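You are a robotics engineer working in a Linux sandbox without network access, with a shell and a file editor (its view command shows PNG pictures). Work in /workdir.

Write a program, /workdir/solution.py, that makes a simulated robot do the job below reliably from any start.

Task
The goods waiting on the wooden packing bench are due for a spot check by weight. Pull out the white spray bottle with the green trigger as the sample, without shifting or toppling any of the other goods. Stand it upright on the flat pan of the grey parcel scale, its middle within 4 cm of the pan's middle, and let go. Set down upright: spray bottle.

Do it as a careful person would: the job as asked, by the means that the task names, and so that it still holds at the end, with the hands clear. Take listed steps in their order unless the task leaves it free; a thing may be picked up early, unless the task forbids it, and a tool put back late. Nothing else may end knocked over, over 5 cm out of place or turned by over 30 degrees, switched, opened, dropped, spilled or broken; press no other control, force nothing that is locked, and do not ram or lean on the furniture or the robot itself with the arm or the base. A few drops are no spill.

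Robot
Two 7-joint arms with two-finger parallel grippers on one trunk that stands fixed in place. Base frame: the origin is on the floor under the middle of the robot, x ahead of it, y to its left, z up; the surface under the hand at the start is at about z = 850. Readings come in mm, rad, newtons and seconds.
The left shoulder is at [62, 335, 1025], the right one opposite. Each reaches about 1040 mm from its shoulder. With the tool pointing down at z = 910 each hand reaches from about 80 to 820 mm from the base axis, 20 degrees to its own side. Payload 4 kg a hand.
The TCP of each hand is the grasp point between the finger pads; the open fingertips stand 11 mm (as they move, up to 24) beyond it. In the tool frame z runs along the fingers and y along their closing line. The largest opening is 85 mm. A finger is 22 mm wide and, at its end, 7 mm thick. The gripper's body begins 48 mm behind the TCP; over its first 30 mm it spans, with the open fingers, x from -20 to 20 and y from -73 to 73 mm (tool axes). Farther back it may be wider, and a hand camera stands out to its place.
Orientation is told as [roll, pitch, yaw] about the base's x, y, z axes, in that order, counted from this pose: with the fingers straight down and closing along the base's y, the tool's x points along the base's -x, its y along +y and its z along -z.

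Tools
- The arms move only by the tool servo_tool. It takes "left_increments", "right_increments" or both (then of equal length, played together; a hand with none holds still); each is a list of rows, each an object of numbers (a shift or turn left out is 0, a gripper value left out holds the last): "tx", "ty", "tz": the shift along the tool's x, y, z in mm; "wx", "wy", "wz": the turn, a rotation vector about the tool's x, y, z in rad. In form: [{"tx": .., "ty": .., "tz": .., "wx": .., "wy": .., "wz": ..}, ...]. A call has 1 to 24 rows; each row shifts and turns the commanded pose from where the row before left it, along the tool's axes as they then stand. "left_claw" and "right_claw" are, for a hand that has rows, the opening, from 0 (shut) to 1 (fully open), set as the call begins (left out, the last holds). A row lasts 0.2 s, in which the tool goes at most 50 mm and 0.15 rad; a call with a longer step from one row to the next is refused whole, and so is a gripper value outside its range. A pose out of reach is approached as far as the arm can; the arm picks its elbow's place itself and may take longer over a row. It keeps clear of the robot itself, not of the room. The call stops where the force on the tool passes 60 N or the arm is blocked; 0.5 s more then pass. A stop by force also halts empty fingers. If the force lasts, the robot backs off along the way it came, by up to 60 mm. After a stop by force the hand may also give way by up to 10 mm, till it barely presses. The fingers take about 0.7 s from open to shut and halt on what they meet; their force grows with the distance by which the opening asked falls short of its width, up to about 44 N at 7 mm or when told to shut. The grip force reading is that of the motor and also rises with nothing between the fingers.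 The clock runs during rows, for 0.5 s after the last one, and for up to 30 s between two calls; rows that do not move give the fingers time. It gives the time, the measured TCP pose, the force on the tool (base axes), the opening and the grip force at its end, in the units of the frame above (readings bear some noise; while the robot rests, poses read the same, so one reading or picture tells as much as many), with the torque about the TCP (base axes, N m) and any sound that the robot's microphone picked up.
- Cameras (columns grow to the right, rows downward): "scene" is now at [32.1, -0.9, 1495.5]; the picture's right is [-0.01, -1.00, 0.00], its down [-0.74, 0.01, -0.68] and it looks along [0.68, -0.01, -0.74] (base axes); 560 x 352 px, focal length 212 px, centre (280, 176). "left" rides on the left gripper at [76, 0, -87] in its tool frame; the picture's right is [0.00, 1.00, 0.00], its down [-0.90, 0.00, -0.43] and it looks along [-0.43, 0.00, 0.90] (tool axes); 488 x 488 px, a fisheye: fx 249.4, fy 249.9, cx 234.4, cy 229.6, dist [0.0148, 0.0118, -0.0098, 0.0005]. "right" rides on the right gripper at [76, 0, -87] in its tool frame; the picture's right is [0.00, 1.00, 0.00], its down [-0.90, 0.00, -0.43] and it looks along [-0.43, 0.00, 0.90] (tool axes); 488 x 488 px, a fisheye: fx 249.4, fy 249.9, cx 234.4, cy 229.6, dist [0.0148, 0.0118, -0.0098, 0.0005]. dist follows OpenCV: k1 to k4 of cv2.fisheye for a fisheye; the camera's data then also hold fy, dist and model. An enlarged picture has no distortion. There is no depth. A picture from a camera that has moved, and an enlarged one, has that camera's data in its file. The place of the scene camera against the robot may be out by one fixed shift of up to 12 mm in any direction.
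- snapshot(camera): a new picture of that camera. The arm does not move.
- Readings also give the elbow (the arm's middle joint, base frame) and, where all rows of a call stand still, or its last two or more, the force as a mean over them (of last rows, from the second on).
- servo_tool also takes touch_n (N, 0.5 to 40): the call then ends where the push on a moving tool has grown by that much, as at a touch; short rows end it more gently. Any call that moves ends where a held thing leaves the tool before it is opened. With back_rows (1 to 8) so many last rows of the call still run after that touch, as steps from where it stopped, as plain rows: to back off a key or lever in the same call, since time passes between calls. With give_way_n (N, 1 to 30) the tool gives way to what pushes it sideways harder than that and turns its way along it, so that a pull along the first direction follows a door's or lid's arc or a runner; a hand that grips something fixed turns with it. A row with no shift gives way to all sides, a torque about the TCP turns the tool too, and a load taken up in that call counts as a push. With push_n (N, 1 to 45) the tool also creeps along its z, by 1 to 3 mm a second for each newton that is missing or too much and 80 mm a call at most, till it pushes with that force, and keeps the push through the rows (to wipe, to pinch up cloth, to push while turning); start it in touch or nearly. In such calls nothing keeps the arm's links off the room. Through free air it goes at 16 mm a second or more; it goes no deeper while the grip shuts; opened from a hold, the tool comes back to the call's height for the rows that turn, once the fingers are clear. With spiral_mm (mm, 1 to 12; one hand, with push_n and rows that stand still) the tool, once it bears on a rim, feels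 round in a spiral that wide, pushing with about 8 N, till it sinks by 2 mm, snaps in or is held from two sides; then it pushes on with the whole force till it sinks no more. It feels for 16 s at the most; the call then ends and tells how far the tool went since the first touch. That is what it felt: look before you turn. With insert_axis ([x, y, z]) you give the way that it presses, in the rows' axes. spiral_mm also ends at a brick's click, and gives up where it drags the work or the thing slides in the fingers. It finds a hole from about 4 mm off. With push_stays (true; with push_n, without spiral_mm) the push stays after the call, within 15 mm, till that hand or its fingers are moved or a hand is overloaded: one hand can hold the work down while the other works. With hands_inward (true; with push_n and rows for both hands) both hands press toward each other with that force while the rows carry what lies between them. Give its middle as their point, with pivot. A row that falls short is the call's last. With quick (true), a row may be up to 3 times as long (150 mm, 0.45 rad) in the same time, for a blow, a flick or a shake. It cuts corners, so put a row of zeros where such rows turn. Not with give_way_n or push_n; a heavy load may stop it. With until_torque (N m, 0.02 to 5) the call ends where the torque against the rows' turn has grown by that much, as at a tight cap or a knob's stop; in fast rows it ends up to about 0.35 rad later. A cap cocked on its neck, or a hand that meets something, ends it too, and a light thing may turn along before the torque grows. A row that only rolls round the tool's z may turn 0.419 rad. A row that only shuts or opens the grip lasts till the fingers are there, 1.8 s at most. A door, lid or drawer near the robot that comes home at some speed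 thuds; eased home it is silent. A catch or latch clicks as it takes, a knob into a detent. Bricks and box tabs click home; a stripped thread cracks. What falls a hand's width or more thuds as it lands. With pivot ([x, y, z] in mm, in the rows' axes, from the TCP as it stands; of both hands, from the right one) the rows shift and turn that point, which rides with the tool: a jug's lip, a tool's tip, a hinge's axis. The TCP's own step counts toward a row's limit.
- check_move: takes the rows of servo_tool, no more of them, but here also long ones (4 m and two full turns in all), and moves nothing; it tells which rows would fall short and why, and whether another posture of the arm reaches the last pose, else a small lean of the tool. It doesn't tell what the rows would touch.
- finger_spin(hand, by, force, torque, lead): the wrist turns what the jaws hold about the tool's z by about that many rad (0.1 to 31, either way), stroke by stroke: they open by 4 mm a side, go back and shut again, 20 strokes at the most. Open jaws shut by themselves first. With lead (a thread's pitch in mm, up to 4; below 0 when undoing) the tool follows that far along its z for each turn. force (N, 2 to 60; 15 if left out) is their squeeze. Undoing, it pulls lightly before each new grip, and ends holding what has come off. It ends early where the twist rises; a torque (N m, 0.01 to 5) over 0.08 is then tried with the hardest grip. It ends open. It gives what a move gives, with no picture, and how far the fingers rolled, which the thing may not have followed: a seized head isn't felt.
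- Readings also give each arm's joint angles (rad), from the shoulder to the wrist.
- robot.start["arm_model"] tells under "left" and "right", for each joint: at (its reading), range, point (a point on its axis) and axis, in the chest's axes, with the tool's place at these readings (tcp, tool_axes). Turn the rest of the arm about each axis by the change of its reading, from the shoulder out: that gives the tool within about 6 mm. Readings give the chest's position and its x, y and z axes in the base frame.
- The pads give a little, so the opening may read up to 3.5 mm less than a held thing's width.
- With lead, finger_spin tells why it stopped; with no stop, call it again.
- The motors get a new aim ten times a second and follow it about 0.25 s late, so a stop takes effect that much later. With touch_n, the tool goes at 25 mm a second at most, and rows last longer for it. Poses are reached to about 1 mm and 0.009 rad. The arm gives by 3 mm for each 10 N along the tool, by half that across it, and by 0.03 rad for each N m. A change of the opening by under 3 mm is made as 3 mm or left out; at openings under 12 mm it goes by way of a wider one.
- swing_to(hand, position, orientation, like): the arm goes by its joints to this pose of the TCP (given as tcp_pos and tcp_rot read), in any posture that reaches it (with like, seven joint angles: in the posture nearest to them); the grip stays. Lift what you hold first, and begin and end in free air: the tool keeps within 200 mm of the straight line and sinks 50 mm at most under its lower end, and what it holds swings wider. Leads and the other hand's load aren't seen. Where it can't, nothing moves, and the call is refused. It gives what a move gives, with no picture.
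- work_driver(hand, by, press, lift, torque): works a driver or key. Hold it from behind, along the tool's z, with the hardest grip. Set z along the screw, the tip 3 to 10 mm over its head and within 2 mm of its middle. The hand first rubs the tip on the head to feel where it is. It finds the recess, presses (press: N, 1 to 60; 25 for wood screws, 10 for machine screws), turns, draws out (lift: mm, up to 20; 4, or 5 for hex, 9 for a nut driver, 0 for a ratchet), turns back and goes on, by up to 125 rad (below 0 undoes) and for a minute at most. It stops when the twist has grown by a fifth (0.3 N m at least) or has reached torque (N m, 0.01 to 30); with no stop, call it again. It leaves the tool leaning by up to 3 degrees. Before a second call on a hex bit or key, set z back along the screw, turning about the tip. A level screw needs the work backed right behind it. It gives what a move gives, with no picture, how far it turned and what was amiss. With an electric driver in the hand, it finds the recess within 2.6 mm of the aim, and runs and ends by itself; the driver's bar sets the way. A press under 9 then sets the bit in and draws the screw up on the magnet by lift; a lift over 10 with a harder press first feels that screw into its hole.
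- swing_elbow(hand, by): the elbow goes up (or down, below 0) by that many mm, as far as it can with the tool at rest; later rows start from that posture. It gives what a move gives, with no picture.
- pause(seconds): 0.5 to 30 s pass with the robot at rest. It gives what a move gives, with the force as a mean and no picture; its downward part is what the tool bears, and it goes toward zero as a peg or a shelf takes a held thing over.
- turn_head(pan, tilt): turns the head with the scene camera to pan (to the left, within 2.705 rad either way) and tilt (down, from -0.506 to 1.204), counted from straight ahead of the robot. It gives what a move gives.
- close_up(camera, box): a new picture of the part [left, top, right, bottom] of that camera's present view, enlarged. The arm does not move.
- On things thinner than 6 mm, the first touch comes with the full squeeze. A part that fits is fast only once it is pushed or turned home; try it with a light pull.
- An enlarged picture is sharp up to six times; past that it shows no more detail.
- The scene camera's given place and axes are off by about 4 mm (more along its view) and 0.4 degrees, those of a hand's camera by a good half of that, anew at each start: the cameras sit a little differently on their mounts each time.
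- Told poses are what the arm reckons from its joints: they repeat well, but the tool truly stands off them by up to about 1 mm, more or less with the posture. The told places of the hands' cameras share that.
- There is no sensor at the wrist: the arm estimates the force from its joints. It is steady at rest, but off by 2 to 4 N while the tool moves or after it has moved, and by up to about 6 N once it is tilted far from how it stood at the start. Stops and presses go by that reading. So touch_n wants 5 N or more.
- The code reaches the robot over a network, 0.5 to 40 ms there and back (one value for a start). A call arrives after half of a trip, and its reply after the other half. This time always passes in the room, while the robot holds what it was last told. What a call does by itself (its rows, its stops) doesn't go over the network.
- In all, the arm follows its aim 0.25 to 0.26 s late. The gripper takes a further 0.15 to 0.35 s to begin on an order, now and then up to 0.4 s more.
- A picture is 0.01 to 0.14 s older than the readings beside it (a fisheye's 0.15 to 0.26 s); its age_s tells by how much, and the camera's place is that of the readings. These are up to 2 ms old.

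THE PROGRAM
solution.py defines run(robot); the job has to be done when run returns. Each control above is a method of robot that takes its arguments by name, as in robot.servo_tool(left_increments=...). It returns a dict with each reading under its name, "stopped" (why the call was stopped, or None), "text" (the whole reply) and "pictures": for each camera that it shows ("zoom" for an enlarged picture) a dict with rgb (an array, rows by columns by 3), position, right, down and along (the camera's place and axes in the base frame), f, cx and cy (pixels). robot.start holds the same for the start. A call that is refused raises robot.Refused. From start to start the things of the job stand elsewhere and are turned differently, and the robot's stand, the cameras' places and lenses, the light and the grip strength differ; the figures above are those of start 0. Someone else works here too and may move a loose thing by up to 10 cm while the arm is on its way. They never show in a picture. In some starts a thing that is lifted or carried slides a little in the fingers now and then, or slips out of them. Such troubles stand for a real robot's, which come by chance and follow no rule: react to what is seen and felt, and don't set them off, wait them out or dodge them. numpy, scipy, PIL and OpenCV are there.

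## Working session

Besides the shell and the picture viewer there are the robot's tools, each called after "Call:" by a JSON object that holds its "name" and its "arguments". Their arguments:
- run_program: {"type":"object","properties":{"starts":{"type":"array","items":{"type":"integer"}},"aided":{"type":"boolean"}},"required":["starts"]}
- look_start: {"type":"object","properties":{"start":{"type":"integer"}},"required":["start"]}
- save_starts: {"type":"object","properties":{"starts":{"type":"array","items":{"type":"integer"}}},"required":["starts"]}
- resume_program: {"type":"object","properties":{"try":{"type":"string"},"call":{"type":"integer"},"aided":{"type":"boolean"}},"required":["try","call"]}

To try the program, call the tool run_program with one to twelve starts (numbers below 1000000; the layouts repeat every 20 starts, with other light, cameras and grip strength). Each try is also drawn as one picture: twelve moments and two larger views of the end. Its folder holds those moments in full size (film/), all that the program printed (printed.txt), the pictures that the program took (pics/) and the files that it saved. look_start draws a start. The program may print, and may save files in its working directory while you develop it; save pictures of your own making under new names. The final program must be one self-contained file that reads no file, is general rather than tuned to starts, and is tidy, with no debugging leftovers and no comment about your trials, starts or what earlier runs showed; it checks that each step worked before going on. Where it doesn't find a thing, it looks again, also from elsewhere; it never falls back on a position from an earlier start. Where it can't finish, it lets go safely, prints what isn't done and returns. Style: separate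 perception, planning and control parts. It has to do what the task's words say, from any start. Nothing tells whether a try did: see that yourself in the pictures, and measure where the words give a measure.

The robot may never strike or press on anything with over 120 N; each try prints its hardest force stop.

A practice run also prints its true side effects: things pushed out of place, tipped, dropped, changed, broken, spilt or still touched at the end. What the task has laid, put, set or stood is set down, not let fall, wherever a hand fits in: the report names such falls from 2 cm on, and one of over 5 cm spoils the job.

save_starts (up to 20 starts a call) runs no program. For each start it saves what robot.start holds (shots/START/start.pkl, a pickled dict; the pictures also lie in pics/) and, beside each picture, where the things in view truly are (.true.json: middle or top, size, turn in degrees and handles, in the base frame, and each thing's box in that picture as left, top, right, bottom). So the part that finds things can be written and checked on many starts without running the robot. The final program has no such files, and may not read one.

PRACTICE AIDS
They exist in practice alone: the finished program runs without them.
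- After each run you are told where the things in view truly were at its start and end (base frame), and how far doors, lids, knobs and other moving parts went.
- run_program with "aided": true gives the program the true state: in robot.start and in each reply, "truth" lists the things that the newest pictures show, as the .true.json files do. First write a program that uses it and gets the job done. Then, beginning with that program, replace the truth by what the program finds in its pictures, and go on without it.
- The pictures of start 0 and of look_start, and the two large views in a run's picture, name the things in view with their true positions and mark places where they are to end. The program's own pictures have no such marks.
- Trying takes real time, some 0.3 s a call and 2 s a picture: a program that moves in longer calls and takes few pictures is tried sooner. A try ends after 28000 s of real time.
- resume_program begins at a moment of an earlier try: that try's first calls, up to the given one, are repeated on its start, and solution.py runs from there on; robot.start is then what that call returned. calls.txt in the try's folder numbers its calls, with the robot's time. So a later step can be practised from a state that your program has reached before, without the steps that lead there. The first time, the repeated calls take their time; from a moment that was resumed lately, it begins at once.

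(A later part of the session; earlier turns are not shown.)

```bash
cd /workdir && cat solution.py | head -420
```

```text
"""Stand the white spray bottle on the middle of the parcel scale's pan.

The bottle and the scale are found by fitting their shapes to the pictures. A level hand takes
the bottle by the neck, where the collar rests on the fingers if it slides, lifts it straight out
of the other goods, carries it above them and lowers it until it touches the pan.
All lengths are in mm, all angles in rad, all places in the base frame.
"""
import math
from collections import namedtuple

import cv2
import numpy as np
from scipy.optimize import differential_evolution
from scipy.spatial.transform import Rotation as Rot

UP = np.array([0.0, 0.0, 1.0])
HANDS = ("left", "right")
BENCH_Z = 850.0
PAN_HEIGHT = 105.0      # top of the pan above the bench
PAN_LENGTH, PAN_WIDTH = 338.0, 378.0
GOODS_HEIGHT = 115.0    # the other goods are lower than this
BOTTLE_HEIGHT, BOTTLE_RADIUS = 272.0, 60.0

# A thing's place is [x, y, z, yaw]. For the bottle that is the middle of its foot and the way
# that its nozzle points; for the scale, the middle of the pan's top and the way to its display.


def about_z(angle):
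    return Rot.from_rotvec(np.multiply.outer(angle, UP)).as_matrix()


def wrapped(angle):
    return (angle + math.pi) % (2 * math.pi) - math.pi


def placed(points, place):
    """Points of a thing's own frame in the base frame."""
    return points @ about_z(place[3]).T + place[:3]


def apart(a, b):
    """Level distance between two places."""
    return math.hypot(a[0] - b[0], a[1] - b[1])


def near(place, other, within):
    return other is not None and apart(place, other) < within


def over_pan(points, pan):
    local = (points[..., :3] - pan[:3]) @ about_z(pan[3])
    return (np.abs(local[..., 0]) < PAN_LENGTH / 2) & (np.abs(local[..., 1]) < PAN_WIDTH / 2)


# ---------------------------------------------------------------------------------------------
# Perception
# ---------------------------------------------------------------------------------------------

WHITE, GREEN, LABELLED = 1, 2, 3
Sighting = namedtuple("Sighting", "place rating match")


def ovals(*sections):
    """Corner points of a stack of level ovals: (height, half length, half width, squareness)."""
    angles = np.linspace(0, 2 * math.pi, 24, endpoint=False)
    circle = np.column_stack([np.cos(angles), np.sin(angles)])
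    return np.vstack([np.insert(circle * (a, b) / np.linalg.norm(circle, power, 1, True), 2, h, 1)
                      for h, a, b, power in sections])


def slab(width, *outline):
    """Corner points of a side outline (x, height) that is drawn out to a width."""
    return np.array([[x, y, h] for x, h in outline for y in (-width / 2, width / 2)])


# The bottle as convex parts, with the nozzle along x. The last two lie over the rest in any view.
BOTTLE = [
    (LABELLED, ovals((2, 48.5, 24.5, 2.6), (8.5, 51, 28.5, 2.6), (90.5, 53, 29, 2.6))),
    (WHITE, ovals((90.5, 53, 29, 2.6), (110, 49.5, 27, 2.6), (135, 37.5, 22.5, 2.4), (177, 15, 16, 2))),
    (WHITE, ovals((177, 15, 16, 2), (186, 13.5, 13.5, 2))),
    (WHITE, ovals((186, 13.5, 13.5, 2), (208, 13.5, 13.5, 2))),
    (GREEN, ovals((208, 15, 15, 2), (224, 15, 15, 2))),
    (GREEN, ovals((224, 9.5, 9.5, 2), (237, 9.5, 9.5, 2))),
    (GREEN, slab(11, (33, 243), (38.5, 245), (45, 221), (39.5, 221))),
    (GREEN, slab(11, (45, 221), (42.5, 201.5), (39, 201.5), (39.5, 221))),
    (WHITE, slab(22.5, (-32, 255.5), (-16.5, 236.5), (-33, 225), (-39, 229.5))),
    (GREEN, slab(13.5, (44, 251), (55.5, 251), (55.5, 265), (44, 265))),
    (WHITE, slab(22.5, (-32, 255.5), (-26, 263), (42, 266.5), (42, 247.5), (7.5, 238), (-16.5, 236.5))),
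]
BOTTLE_POINTS = np.vstack([points for _, points in BOTTLE])
GREEN_SPOTS = np.array([[0, 0, 214], [42, 0, 210], [51, 0, 258]], float)
WHITE_SPOTS = np.array([[-28, 0, 255], [-5, 0, 262], [20, 0, 262], [0, 0, 160], [0, 0, 130],
                        [30, 0, 115], [-30, 0, 115]], float)


def project(view, points):
    """Columns and rows of the picture's array at which points appear."""
    axes = np.array([view["right"], view["down"], view["along"]])
    x, y, z = np.moveaxis((points - np.array(view["position"])) @ axes.T, -1, 0)
    if view.get("model") == "fisheye":
        off_axis = np.hypot(x, y) + 1e-9
        angle = np.minimum(np.arctan2(off_axis, z), 1.5)
        scale = angle * np.polyval([*view["dist"][::-1], 1], angle ** 2) / off_axis
    else:
        scale = 1 / np.maximum(z, 1.0)
    return np.stack([view["cx"] - 0.5 + view["f"] * x * scale,
                     view["cy"] - 0.5 + view.get("fy", view["f"]) * y * scale], -1)


def sample(image, view, points):
    """The image's values at a table of points; zero where they are out of the picture."""
    return cv2.remap(image, project(view, points).astype(np.float32), None, cv2.INTER_LINEAR)


def blurred(image, sigma):
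    return cv2.GaussianBlur(image, (0, 0), sigma)


def ramp(value, low, high):
    return np.clip((value - low) / (high - low), 0, 1)


def colour_cues(rgb):
    """How green each pixel is, and how plain (neither coloured nor black), from 0 to 1."""
    red, green, blue = np.moveaxis(rgb, -1, 0)
    greenness = ramp((green - np.maximum(red, blue)) / (green + 15), 0.07, 0.21)
    tint = np.maximum(np.maximum(red, green) - blue, 0.6 * (blue - red)) / (rgb.max(-1) + 15)
    return greenness, (1 - ramp(tint, 0.2, 0.35)) * ramp(rgb.mean(-1), 45, 85)


def edge_cues(rgb):
    """How surely an edge runs between neighbouring columns, and between neighbouring rows."""
    smooth = np.log(blurred(rgb, 1.0) + 20)
    across, down = (np.linalg.norm(np.diff(smooth, axis=axis, append=smooth.take([-1], axis)), axis=-1)
                    for axis in (1, 0))
    strength = np.hypot(across, down)
    level = np.maximum(cv2.dilate(strength, np.ones((5, 5), np.uint8)), 0.08)
    return across * strength / level ** 2, down * strength / level ** 2


class BottleSight:
    """A picture's patch round a guessed bottle, set upright, in which places can be rated."""

    SIZE = 300      # pixels; at the bottle a pixel is a millimetre

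    def __init__(self, view, guess):
        position = np.array(view["position"])
        sight = guess[:3] + 170 * UP - position
        along = sight / np.linalg.norm(sight)
        right = np.cross(along, UP) / np.linalg.norm(np.cross(along, UP))
        down = np.cross(along, right)
        self.view = dict(position=position, right=right, down=down, along=along,
                         f=np.linalg.norm(sight), cx=self.SIZE / 2, cy=self.SIZE / 2)
        steps = np.arange(self.SIZE) + 0.5 - self.SIZE / 2
        plane = position + sight + steps[None, :, None] * right + steps[:, None, None] * down
        self.rgb = sample(view["rgb"].astype(np.float32), view, plane)
        self.greenness, self.plainness = colour_cues(self.rgb)
        self.edges = edge_cues(self.rgb)

    def draw(self, place):
        """The bottle's parts, by colour, as they would appear there."""
        image = np.zeros((self.SIZE, self.SIZE), np.uint8)
        points = placed(BOTTLE_POINTS, place)
        pixels = np.round(16 * project(self.view, points)).astype(np.int32)
        ranges = np.linalg.norm(points - self.view["position"], axis=1)
        starts = np.cumsum([0] + [len(part) for _, part in BOTTLE])
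        ranges = np.add.reduceat(ranges, starts[:-1]) / np.diff(starts)
        ranges[-2:] -= 1000
        for i in np.argsort(-ranges):
            outline = cv2.convexHull(pixels[starts[i]:starts[i + 1]])
            cv2.fillConvexPoly(image, outline, BOTTLE[i][0], cv2.LINE_8, 4)
        return image

    def edges_along(self, image):
        """The edge cues on the outlines in a drawing, or in its upper rows."""
        across, down = (cue[:len(image)] for cue in self.edges)
        return np.r_[across[:, :-1][image[:, 1:] != image[:, :-1]], down[:-1][image[1:] != image[:-1]]]

    def rate(self, place):
        """How much of the picture speaks for a bottle there."""
        image = self.draw(place)
        green, white = self.greenness[image == GREEN], self.plainness[image == WHITE]
        return (2 * green - 1).sum() + 0.2 * (white - 1).sum() + 6 * self.edges_along(image).sum()

    def match(self, place):
        """How well the spray head, which no finger hides, shows there, from 0 to 1."""
        rows = max(1, int(project(self.view, place[:3] + 190 * UP)[1]))
        image = self.draw(place)[:rows]
        if not (image == WHITE).any():
            return 0.0
        edges, green = self.edges_along(image), self.greenness[:rows][image == GREEN]
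        return np.r_[edges, edges, green].mean() * self.plainness[:rows][image == WHITE].mean()


def bottle_guesses(view, pan):
    """The few places on the bench or the pan where green and white lie as on the bottle."""
    rgb = view["rgb"].astype(np.float32)
    greenness, plainness = colour_cues(rgb)
    greenness = blurred(cv2.dilate(greenness, np.ones((2, 2), np.uint8)), 0.8)
    light = rgb.min(-1)
    whiteness = blurred(plainness * np.minimum(light / np.percentile(light, 98), 1), 0.8)
    feet = np.stack(np.meshgrid(np.arange(100, 950, 6.0), np.arange(-700, 700, 6.0), 0.0), -1)[:, :, 0]
    feet[..., 2] = np.where(over_pan(feet, pan), pan[2], BENCH_Z)
    near_green = sample(cv2.dilate(greenness, np.ones((13, 13), np.uint8)), view, feet + GREEN_SPOTS[0])
    feet = feet[near_green > 0.4][:30000]
    if len(feet) == 0:
        return []
    yaws = np.radians(np.arange(0, 360, 15))
    green, white = (np.array([sample(cue, view, feet[:, None] + spots @ turn.T) for turn in about_z(yaws)])
                    for cue, spots in ((greenness, GREEN_SPOTS), (whiteness, WHITE_SPOTS)))
    scores = (green.mean(-1) + 0.3) * (white + 0.05).prod(-1) ** 0.5
    guesses = []
    for _ in range(10):
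        j, i = np.unravel_index(scores.argmax(), scores.shape)
        guesses.append(np.append(feet[i], yaws[j]))
        scores[np.ix_(np.abs(wrapped(yaws - yaws[j])) < 0.6, np.linalg.norm(feet - feet[i], axis=1) < 30)] = 0
    return guesses


def fit_bottle(view, guess, reach, rounds=30):
    """The bottle near a guess. The reach is for x, y, z and yaw; a free z takes up camera error."""
    sight = BottleSight(view, guess)
    found = differential_evolution(lambda offset: -sight.rate(guess + offset), [(-r, r) for r in reach],
                                   x0=np.zeros(4), popsize=9, maxiter=rounds, tol=0, seed=0, polish=False)
    return Sighting(guess + found.x * (1, 1, 0, 1), -found.fun, sight.match(guess + found.x))


def search_bottle(view, pan, last_seen):
    """The best sighting of an upright bottle on the bench or on the pan, or None."""
    guesses = bottle_guesses(view, pan) + ([] if last_seen is None else [last_seen])
    sightings = [fit_bottle(view, guess, (20, 20, 1, 0.3), 10) for guess in guesses]
    return max(sightings, key=lambda sighting: sighting.rating, default=None)


def bottle_box(view, place):
    """The part of the picture that holds a bottle at that place, with a margin."""
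    pixels = project(view, placed(BOTTLE_POINTS * (1.5, 2.5, 1.1) - 10 * UP, place))
    size = view["rgb"].shape[1::-1]
    return np.clip([pixels.min(0) - 4, pixels.max(0) + 4], 0, size).astype(int).ravel().tolist()


def pan_ratings(view, yaw):
    """A table of places for a pan that faces that way, and how well its outline shows at each."""
    step = 3.0
    ahead, aside = np.meshgrid(np.arange(-480, 480, step), np.arange(-720, 720, step), indexing="ij")
    middles = placed(np.dstack([ahead, aside, 0 * ahead]), np.array([650, 0, BENCH_Z + PAN_HEIGHT, yaw]))
    rgb = blurred(sample(view["rgb"].astype(np.float32), view, middles), 0.7)
    tone = np.log(rgb + 20)
    light = tone.mean(-1)
    ends, sides = (ramp(np.linalg.norm(np.roll(tone, 2, axis) - np.roll(tone, -2, axis), axis=-1), 0.05, 0.3)
                   for axis in (0, 1))
    bright_rim = ramp(light - np.maximum(np.roll(light, 4, 0), np.roll(light, -3, 0)), 0.02, 0.15)
    bare = colour_cues(rgb)[1] * (1 - np.maximum(ends, sides))

    def mean(cue, x, y, length, width):
        size = (2 * round(width / step / 2) + 1, 2 * round(length / step / 2) + 1)
        return np.roll(cv2.blur(cue, size), (-round(x / step), -round(y / step)), (0, 1))

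    left, right = (mean(sides * (1 - ends / 2), -20, y, 290, 6) for y in (PAN_WIDTH / 2, -PAN_WIDTH / 2))
    front = mean(bright_rim, -PAN_LENGTH / 2, 0, 6, PAN_WIDTH)
    back = mean(ends, PAN_LENGTH / 2, 0, 6, PAN_WIDTH)
    outline = (left + right + 2 * np.minimum(left, right) + 2 * front + back) / 7
    return middles, outline * mean(bare, 0, 0, PAN_LENGTH - 30, PAN_WIDTH - 30)


def find_pan(view, yaws=np.radians(np.arange(-45, 46, 3))):
    """The pan's likeliest place, and how well it shows there, from 0 to 1."""
    found = []
    for yaw in yaws:
        middles, ratings = pan_ratings(view, yaw)
        best = np.unravel_index(ratings.argmax(), ratings.shape)
        found.append((np.append(middles[best], yaw), ratings[best]))
    return max(found, key=lambda pair: pair[1])


def steadied_pan(pan, hand_views):
    """The middle one of a place for the pan and those that the hand cameras give close to it."""
    places = [find_pan(view, [pan[3]])[0] for view in hand_views]
    return np.median([pan] + [place for place in places if apart(place, pan) < 40], axis=0)

# ---------------------------------------------------------------------------------------------
# Planning
# ---------------------------------------------------------------------------------------------

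GRIP_HEIGHT = 192.0     # the pads lie on the neck, just under the collar
GRIP_DEPTH = 8.0        # the neck lies this far behind the TCP, where the fingers curl round it
STAND_OFF = 115.0       # the straight way in to the grip, and out again
RISE = 140.0            # swings begin and end this far above that, clear of the bottle's top
LEEWAY = 100.0          # how far the bottle may be moved during a swing
HALF_ROOM = 880.0       # the arms stay within this to either side
HOVER = 50.0            # the bottle's foot travels this far above the pan
PARKED = np.array([-0.55, -0.15, 0.0, 1.35, 0.0, 1.5, 2.0])     # high, and out of the head's view
LOOKOUT = np.array([0.45, 0.0, 0.0, 1.18, 0.0, 1.97, 2.65])     # the hand camera looks down on the bench

# Ways in to the neck (degrees from the nozzle's direction, 0 is from behind) with their costs:
# on the dear ones a finger may brush the side of the trigger.
APPROACHES = {0: 0.2, 12: 0.2, 24: 0.3, 35: 1.2, 48: 1.6, 60: 0.8, 70: 0.1, 80: 0.0, 90: 0.0, 100: 0.5}

# Balls (x, y, z, radius in the tool frame) round the wrist, the camera, the fingers and a held spray head.
HAND_BALLS = np.array([[0, 0, -255, 50], [0, 0, -205, 50], [0, 0, -155, 46], [0, 0, -105, 42],
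                       [55, 0, -175, 48], [76, 0, -92, 30], [0, 48, -58, 28], [0, -48, -58, 28],
                       [0, 48, -5, 18], [0, -48, -5, 18], [50, 0, -8, 65]], float)

Plan = namedtuple("Plan", "score hand posture approach end_heading")
RANDOM = np.random.default_rng(0)


class Arm:
    """Kinematics of one arm, for whole batches of postures (n x 7)."""

    def __init__(self, start, hand):
        model = start["arm_model"][hand]
        chest, origin = np.array(start["chest axes"]), np.array(start["chest position"])
        self.zero = np.array(model["at"])
        self.low, self.high = np.array(model["range"]).T
        self.points = np.array(model["point"]) @ chest + origin
        self.axes = np.array(model["axis"]) @ chest
        self.axes /= np.linalg.norm(self.axes, axis=1, keepdims=True)
        self.tcp = np.array(model["tcp"]) @ chest + origin
        self.tool = Rot.from_matrix((np.array(model["tool_axes"]) @ chest).T).as_matrix()

    def forward(self, q):
        """The TCP, the tool's axes, and a point and the axis of each joint."""
        turn, shift = np.tile(np.eye(3), (len(q), 1, 1)), np.zeros((len(q), 3))
        points, axes = [], []
        for j, (point, axis) in enumerate(zip(self.points, self.axes)):
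            points.append(turn @ point + shift)
            axes.append(turn @ axis)
            turn = turn @ Rot.from_rotvec(np.outer(q[:, j] - self.zero[j], axis)).as_matrix()
            shift = points[-1] - turn @ point
        return turn @ self.tcp + shift, turn @ self.tool, np.stack(points, 1), np.stack(axes, 1)

    def solve(self, q, position, tool, rounds):
        """Postures that reach the poses with the least motion from q, and what they miss by."""
        while True:
            tcp, axes_now, points, axes = self.forward(q)
            turn = Rot.from_matrix(tool @ axes_now.transpose(0, 2, 1)).as_rotvec()
            error = np.hstack([position - tcp, 300 * turn])
            miss = np.linalg.norm(error, axis=1)
            if rounds == 0:
                return q, miss
            rounds -= 1
            error *= np.minimum(1, 120 / (miss + 1e-9))[:, None]
            jacobian = np.concatenate([np.cross(axes, tcp[:, None] - points), 300 * axes], 2)
            damped = jacobian.transpose(0, 2, 1) @ jacobian + 16 * np.eye(6)
            step = (jacobian @ np.linalg.solve(damped, error[..., None]))[..., 0]
            step *= np.minimum(1, 0.5 / (np.abs(step).max(1) + 1e-9))[:, None]
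            q = np.clip(q + step, self.low, self.high)

    def margin(self, q):
        """How far the tightest joint is from its limit."""
        return np.minimum(q - self.low, self.high - q).min(1)

    def balls(self, q):
        """Middles and radii of balls that cover the arm from the shoulder to the fingers."""
        tcp, tool, points, _ = self.forward(q)
        along = np.linspace(0, 1, 6)[None, :, None]
        upper = points[:, 1:2] + (points[:, 3:4] - points[:, 1:2]) * along
        lower = points[:, 3:4] + (points[:, 5:6] - points[:, 3:4]) * along[:, 1:]
        hand = tcp[:, None] + HAND_BALLS[:, :3] @ tool.transpose(0, 2, 1)
        return np.concatenate([upper, lower, hand], 1), np.r_[[56] * 6, [52] * 5, HAND_BALLS[:, 3]]


def box_distance(points, low, high):
    beyond = np.maximum(np.array(low) - points, points - np.array(high))
    return np.linalg.norm(np.maximum(beyond, 0), axis=-1) + np.minimum(beyond.max(-1), 0)


class Room:
    """What one arm has to keep clear of: the goods, the robot, the scale and the bottle."""

    def __init__(self, arms, postures, hand, pan, bottle):
        other = "left" if hand == "right" else "right"
        middles, self.other_radii = arms[other].balls(postures[other][None])
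        self.arm, self.other_middles, self.pan, self.bottle = arms[hand], middles[0], pan, bottle

    def gaps(self, q, leeway=0.0, spared=slice(0)):
        """Gaps by posture, ball and obstacle; the spared balls may come up to the bottle."""
        middles, radii = self.arm.balls(q)
        goods_top = BENCH_Z + (BOTTLE_HEIGHT if self.bottle is None else GOODS_HEIGHT)
        goods = box_distance(middles, [150, -2000, 0], [2000, 2000, goods_top])
        head_post = box_distance(middles, [-150, -70, 0], [60, 70, 1600])
        other_arm = np.linalg.norm(middles[:, :, None] - self.other_middles, axis=-1) - self.other_radii
        gaps = [goods, head_post, other_arm.min(-1), HALF_ROOM - np.abs(middles[..., 1])]
        if self.pan is not None:
            local = (middles - self.pan[:3]) @ about_z(self.pan[3])
            display, wall = box_distance(local, [160, -110, -200], [400, 110, 320]), 220 - local[..., 0]
            gaps += [display, wall]
        if self.bottle is not None:
            local = middles - self.bottle[:3]
            side_on = np.stack([np.hypot(local[..., 0], local[..., 1]), local[..., 2]], -1)
            gaps.append(box_distance(side_on, [-2000, -2000], [BOTTLE_RADIUS + leeway, BOTTLE_HEIGHT]))
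            gaps[-1][:, spared] = np.inf
        return np.stack(gaps, -1) - radii[:, None]


def level_tool(heading):
    """Axes of a tool that points along the heading, level but for a hair, with its camera on top."""
    return about_z(heading) @ Rot.from_rotvec([0, 0.01, 0]).as_matrix() @ np.array(
        [[0.0, 0, 1], [0, -1, 0], [1, 0, 0]])


def grip_pose(foot, heading, back=0.0, rise=0.0):
    """The pose that holds a bottle with its foot there, or one that far back from it and above it."""
    tool = level_tool(heading)
    return foot[:3] + (GRIP_HEIGHT + rise) * UP + (GRIP_DEPTH - back) * tool[..., 2], tool


def carry_path(foot, heading, end, end_heading, height):
    """Poses that carry the bottle from above one place to above another, its foot at that height."""
    start, end = np.append(foot[:2], height), np.append(end[:2], height)
    return [grip_pose(start + (end - start) * t, heading + wrapped(end_heading - heading) * t)
            for t in np.linspace(0, 1, 15)]


def plans_for_hand(room, hand, posture):
    """Plays the whole move through for many ways in, postures and ways of facing the pan."""
    arm, bottle, pan = room.arm, room.bottle, room.pan
    tries = 32
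    way = np.repeat(sorted({side * way for way in APPROACHES for side in (1, -1)}), tries)
```

```bash
cd /workdir && cat solution.py | tail -n +421
```

```text
    q = RANDOM.uniform([-1.5, 0, -1.5, 0.6, -2.5, -1.5, -2], [1.5, 1.5, 1, 2, 2.5, 1.8, 2.4], (len(way), 7))
    q[::tries] = posture
    q, miss = arm.solve(q, *grip_pose(bottle, bottle[3] + np.radians(way), STAND_OFF, RISE), 30)
    sound = (miss < 1) & (arm.margin(q) > 0.1) & (room.gaps(q) > 0).all((1, 2))
    if not sound.any():
        return []

    to_pan = pan[:2] - arm.points[1, :2]
    facings = math.atan2(to_pan[1], to_pan[0]) + np.radians([-50, -25, 0, 25, 50])
    first, way = q[sound].repeat(len(facings), 0), way[sound].repeat(len(facings))
    heading, end_heading = bottle[3] + np.radians(way), np.tile(facings, sound.sum())
    lift = pan[2] + HOVER - bottle[2]
    way_in = [grip_pose(bottle, heading, STAND_OFF * back, RISE * rise)
              for back, rise in ((1, 0.67), (1, 0.33), (1, 0), (0.67, 0), (0.33, 0), (0, 0))]
    holding = ([grip_pose(bottle, heading, 0, lift * share) for share in (0.33, 0.67)]
               + carry_path(bottle, heading, pan, end_heading, pan[2] + HOVER))
    way_out = [grip_pose(pan, end_heading, STAND_OFF * back, RISE * rise)
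               for back, rise in ((0, 0), (0.5, 0), (1, 0), (1, 0.5), (1, 1))]

    q, margins, gaps, misses, jumps = first, [], [], [], []
    for i, pose in enumerate(way_in + holding + way_out):
        before, (q, miss) = q, arm.solve(q, *pose, 3)
        margins.append(arm.margin(q))
        gaps.append(room.gaps(q, spared=slice(-8, None) if i < len(way_in) else slice(None)).min((1, 2)))
        misses.append(miss)
        jumps.append(np.abs(q - before).max(1))
    margin, gap, miss, jump = np.min(margins, 0), np.min(gaps, 0), np.max(misses, 0), np.max(jumps, 0)
    score = (2 * np.minimum(margin, 0.5) + np.minimum(gap, 50) / 50 - 2 * np.maximum(jump - 0.2, 0)
             - 0.1 * np.abs(wrapped(end_heading - heading)) - 0.05 * np.abs(first - posture).sum(1)
             - np.array([APPROACHES[abs(degrees)] for degrees in way]))
    return [Plan(score[i], hand, first[i], math.radians(way[i]), end_heading[i])
            for i in np.flatnonzero((miss < 2) & (gap > 0) & (margin > 0.08))]


def route(room, start, goal):
    """Postures that lead from one to another with gaps of 40 mm, or as wide as at the ends; or None."""
    arm = room.arm
    along = np.linspace(0, 1, 15)[None, :, None]
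    needed = np.minimum(room.gaps(np.array([start, goal]), LEEWAY).min(0) - 8, 40)
    for spread in (0.0, 0.3, 0.6, 0.6, 1.0):
        via = (start + goal) / 2 + RANDOM.normal(0, spread, (150 if spread else 1, 7))
        via = np.clip(via, arm.low + 0.1, arm.high - 0.1)[:, None]
        ways = np.concatenate([start + (via - start) * along, via + (goal - via) * along], 1)
        gaps = room.gaps(ways.reshape(-1, 7), LEEWAY)
        free = (gaps >= needed).reshape(len(via), -1).all(1)
        if free.any():
            via = min(via[free, 0], key=lambda v: np.linalg.norm(v - start) + np.linalg.norm(v - goal))
            return [via, goal] if spread else [goal]
    return None


def plan_move(arms, postures, bottle, pan, tried):
    """The best plan that has a free way to its first posture, with that way; or None."""
    def merit(plan):
        alike = [old for old in tried if old.hand == plan.hand and abs(old.approach - plan.approach) < 0.3]
        return plan.score - 0.5 * len(alike)

    rooms = {hand: Room(arms, postures, hand, pan, bottle) for hand in HANDS}
    plans = [plan for hand in HANDS for plan in plans_for_hand(rooms[hand], hand, postures[hand])]
    for plan in sorted(plans, key=merit, reverse=True)[:20]:
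        way = route(rooms[plan.hand], postures[plan.hand], plan.posture)
        if way:
            return plan, way
    return None

# ---------------------------------------------------------------------------------------------
# Control
# ---------------------------------------------------------------------------------------------

FULL_OPENING = 85.0
NECK_OPENING = 44.0     # lets the neck in, and still passes the trigger
LOOSE_OPENING = 36.0    # no longer squeezes the neck
NECK_WIDTHS = (22, 38)  # what the opening reads in a sound grip
HEAD_POSES = ((0.0, 0.85), (0.45, 0.85), (-0.45, 0.85), (0.0, 1.1), (0.0, 0.6))
PAN_FOUND, PAN_CONFIRMED = 0.6, 0.4         # how well each has to show: anywhere, and where expected
BOTTLE_FOUND, BOTTLE_CONFIRMED = 0.47, 0.34
CENTRED = 25.0          # the task's 40 mm, less what the cameras may be out by
ATTEMPTS = 6
TOOL_AT_ZERO = np.diag([-1.0, 1.0, -1.0])


class Setback(Exception):
    """A step did not work; the job goes on with a fresh look."""


class Unfinished(Exception):
    """The job cannot go on."""


class Body:
    """The robot's moves in terms of poses, with its latest readings."""

    def __init__(self, robot):
        self.robot, self.readings = robot, robot.start
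        self.arms = {hand: Arm(robot.start, hand) for hand in HANDS}

    def pose(self, hand):
        turn = Rot.from_euler("xyz", self.readings[hand + "_tcp_rot"]).as_matrix()
        return np.array(self.readings[hand + "_tcp_pos"]), turn @ TOOL_AT_ZERO

    def postures(self):
        return {hand: np.array(self.readings[hand + "_joint angles"]) for hand in HANDS}

    def opening(self, hand):
        return self.readings[hand + "_opening"]

    def follow(self, hand, poses, step, **options):
        """Goes through the poses in rows of at most that step; tells why it stopped, or None."""
        rows, (position, tool) = [], self.pose(hand)
        for next_position, next_tool in poses:
            shift, turn = next_position - position, Rot.from_matrix(tool.T @ next_tool).as_rotvec()
            count = max(1, math.ceil(np.linalg.norm(shift) / step), math.ceil(np.linalg.norm(turn) / 0.08))
            for i in range(count):
                axes = tool @ Rot.from_rotvec(turn * i / count).as_matrix()
                row = np.r_[shift @ axes, turn] / count
                rows.append(dict(zip(("tx", "ty", "tz", "wx", "wy", "wz"), row.tolist())))
            position, tool = next_position, next_tool
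        for i in range(0, len(rows), 24):
            self.readings = self.robot.servo_tool(**{hand + "_increments": rows[i:i + 24]}, **options)
            if self.readings["stopped"]:
                break
        return self.readings["stopped"]

    def shift(self, hand, by, step, **options):
        position, tool = self.pose(hand)
        return self.follow(hand, [(position + by, tool)], step, **options)

    def set_opening(self, hand, width):
        self.readings = self.robot.servo_tool(
            **{hand + "_increments": [{}] * 6, hand + "_claw": width / FULL_OPENING})

    def swing(self, hand, postures, piece=1.1):
        """Goes by the joints through the postures, in pieces that keep to the planned way."""
        for goal in postures:
            start = self.postures()[hand]
            for q in np.linspace(start, goal, math.ceil(np.abs(goal - start).max() / piece) + 1)[1:]:
                tcp, tool, _, _ = self.arms[hand].forward(q[None])
                angles = Rot.from_matrix(tool[0] @ TOOL_AT_ZERO).as_euler("xyz")
                try:
                    self.readings = self.robot.swing_to(hand=hand, position=tcp[0].tolist(),
                                                        orientation=angles.tolist(), like=q.tolist())
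                except self.robot.Refused:
                    if piece < 0.3:
                        raise
                    self.swing(hand, [q], piece / 2)
                if self.readings["stopped"]:
                    raise Setback(f"the {hand} arm was stopped: {self.readings['stopped']}")

    def turn_head(self, pan, tilt):
        self.readings = self.robot.turn_head(pan=pan, tilt=tilt)

    def picture(self, camera):
        return self.robot.snapshot(camera=camera)["pictures"][camera]

    def close_up(self, camera, box):
        return self.robot.close_up(camera=camera, box=box)["pictures"]["zoom"]


class Handling:
    """One try at taking the bottle to the pan, from the plan's first posture on."""

    def __init__(self, body, plan, bottle, pan):
        self.body, self.plan, self.hand, self.pan = body, plan, plan.hand, pan
        self.bottle = bottle    # where it is thought to stand
        self.way_out = 0.0      # how far the hand has gone in towards it
        self.gripped = self.arrived = False

    def run(self):
        """Whatever happens, this ends with the hand empty and clear of the bottle."""
        try:
            self.close_in()
            self.grip()
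            self.carry()
        finally:
            if self.holding():
                self.put_down()
            if self.gripped:
                self.bottle = self.place_in_hand()
            self.withdraw()
        self.track(30, turn=0.8)

    def holding(self):
        return self.gripped and self.body.opening(self.hand) > 12

    def height(self):
        return self.body.pose(self.hand)[0][2]

    def heading(self):
        return self.bottle[3] + self.plan.approach

    def place_in_hand(self):
        """Where a bottle stands, or would come to stand, that has its neck between the fingers."""
        position, tool = self.body.pose(self.hand)
        foot = position - GRIP_DEPTH * tool[:, 2]
        foot[2] = self.pan[2] if over_pan(foot, self.pan) else BENCH_Z
        return np.append(foot, math.atan2(tool[1, 2], tool[0, 2]) - self.plan.approach)

    def move(self, poses, step):
        stopped = self.body.follow(self.hand, poses, step)
        if stopped:
            raise Setback(f"the {self.hand} hand was stopped: {stopped}")

    def go_to_height(self, height, step, **options):
        return self.body.shift(self.hand, (height - self.height()) * UP, step, **options)

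    def track(self, reach, turn=0.3):
        """Corrects the bottle's place with the hand's camera; small differences are averaged."""
        seen = fit_bottle(self.body.picture(self.hand), self.bottle, (reach, reach, 4, turn))
        if (seen.match < BOTTLE_CONFIRMED or not near(seen.place, self.bottle, 0.9 * reach)
                or abs(seen.place[3] - self.bottle[3]) > 0.85 * turn):
            raise Setback("the bottle is not where it was expected")
        self.bottle = (self.bottle + seen.place) / 2 if near(seen.place, self.bottle, 8) else seen.place

    def close_in(self):
        """Goes down beside the bottle and in to its neck, with a look before and after each move."""
        self.track(45)
        self.move([grip_pose(self.bottle, self.heading(), STAND_OFF)], 20)
        self.track(25)
        self.body.set_opening(self.hand, NECK_OPENING)
        for back, step in ((55, 20), (0, 10)):
            self.way_out = STAND_OFF - back
            self.move([grip_pose(self.bottle, self.heading(), back)], step)
            self.track(18)

    def grip(self):
        self.body.set_opening(self.hand, 0)
        self.gripped, self.bottle = True, self.place_in_hand()
        if not NECK_WIDTHS[0] < self.body.opening(self.hand) < NECK_WIDTHS[1]:
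            raise Setback("the fingers did not close on the bottle's neck")

    def carry(self):
        path = carry_path(self.bottle, self.heading(), self.pan, self.plan.end_heading, self.pan[2] + HOVER)
        for poses, step in ((path[:1], 15), (path[1:], 25)):
            self.move(poses, step)
            if not self.holding():
                raise Setback("the bottle slipped out of the fingers")
        self.arrived = True

    def lower(self, surface):
        """Lowers the bottle until it stands; an early touch counts if it comes again at that height."""
        standing = surface + GRIP_HEIGHT
        self.go_to_height(min(self.height(), standing + HOVER), 10)
        for _ in range(4):
            before = self.height()
            if not self.go_to_height(standing - 15, 5, touch_n=6):
                return False
            if self.height() < standing + 12 or self.height() > before - 2:
                return True
        return False

    def put_down(self):
        """Stands the bottle on the pan, or else back where it stood, and lets go."""
        if not (self.arrived and self.lower(self.pan[2])):
            if not near(self.place_in_hand(), self.bottle, 10):
                over = np.append(self.bottle[:2], self.pan[2] + HOVER)
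                self.go_to_height(over[2] + GRIP_HEIGHT, 15)
                self.body.follow(self.hand, [grip_pose(over, self.heading())], 25)
            self.lower(self.bottle[2])
        # A finger can catch under the collar, so the hand sinks a little before it opens further.
        self.body.set_opening(self.hand, LOOSE_OPENING)
        self.go_to_height(self.place_in_hand()[2] + GRIP_HEIGHT - 5, 3, touch_n=25)
        self.body.set_opening(self.hand, NECK_OPENING)

    def withdraw(self):
        """Takes the hand straight back from the bottle, and then up above it."""
        self.body.shift(self.hand, -self.way_out * self.body.pose(self.hand)[1][:, 2], 15)
        self.body.set_opening(self.hand, FULL_OPENING)
        self.go_to_height(max(self.height(), self.bottle[2] + GRIP_HEIGHT + RISE), 25)


class Job:
    """Looks, moves the bottle and looks again, until it is seen standing on the pan's middle."""

    def __init__(self, robot):
        self.body = Body(robot)
        self.hand_views = [robot.start["pictures"][hand] for hand in HANDS]
        self.pan = self.pan_as_seen = self.bottle = None
        self.placed = None      # where the hand's camera saw the bottle after letting go
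        self.tried = []

    def go_to(self, hand, posture):
        postures = self.body.postures()
        if np.abs(postures[hand] - posture).max() > 0.3:
            way = route(Room(self.body.arms, postures, hand, self.pan, self.bottle), postures[hand], posture)
            if way is None:
                raise Setback(f"the {hand} arm has no free way")
            self.body.swing(hand, way)

    def views(self):
        """Pictures of the bench from one place after another, each with its camera's name."""
        for pan, tilt in HEAD_POSES:
            self.body.turn_head(pan, tilt)
            yield "scene", self.body.picture("scene")
        for hand in HANDS:
            self.go_to(hand, LOOKOUT)
            yield hand, self.body.picture(hand)
            self.go_to(hand, PARKED)

    def find_scale(self):
        before = self.pan_as_seen
        for _, view in self.views():
            pan, rating = find_pan(view)
            if rating > (PAN_CONFIRMED if near(pan, before, 15) else PAN_FOUND):
                if not near(pan, self.pan_as_seen, 15):
                    self.pan, self.pan_as_seen, self.hand_views = steadied_pan(pan, self.hand_views), pan, []
                return
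            before = pan
        raise Unfinished("the scale was not found")

    def find_bottle(self):
        for camera, view in self.views():
            rough = search_bottle(view, self.pan, self.bottle)
            if rough is not None:
                enlarged = self.body.close_up(camera, bottle_box(view, rough.place))
                seen = fit_bottle(enlarged, rough.place, (22, 22, 14, 0.25))
                if seen.match > (BOTTLE_CONFIRMED if near(seen.place, self.placed, 30) else BOTTLE_FOUND):
                    self.bottle = seen.place
                    return
        raise Unfinished("no upright spray bottle was found")

    def park(self):
        for hand in HANDS:
            self.go_to(hand, PARKED)

    def survey(self):
        self.park()
        for find in (self.find_scale, self.find_bottle):
            find()
            self.park()

    def done(self):
        """The hand's measure is the finer one, and counts as long as the latest look agrees with it."""
        place = self.placed if near(self.bottle, self.placed, 40) else self.bottle
        return self.bottle[2] > BENCH_Z and near(place, self.pan, CENTRED)

    def move_bottle(self):
        planned = plan_move(self.body.arms, self.body.postures(), self.bottle, self.pan, self.tried)
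        if planned is None:
            raise Setback("no safe way to the bottle's neck was found")
        plan, way = planned
        self.tried.append(plan)
        self.body.swing(plan.hand, way)
        handling, self.placed = Handling(self.body, plan, self.bottle, self.pan), None
        try:
            handling.run()
            self.placed = handling.bottle
        finally:
            self.bottle = handling.bottle


def run(robot):
    job, reason = Job(robot), "it did not end up there"
    for attempts_left in range(ATTEMPTS, -1, -1):
        try:
            job.survey()
            if job.done():
                print("Done: the spray bottle stands on the middle of the pan.")
                return
            if attempts_left:
                job.move_bottle()
        except (Setback, robot.Refused) as setback:
            reason = setback
            print(f"Setback: {setback}")
        except Unfinished as unfinished:
            reason = unfinished
            break
    print(f"Not done: the spray bottle is not seen standing on the pan's middle; {reason}.")
```

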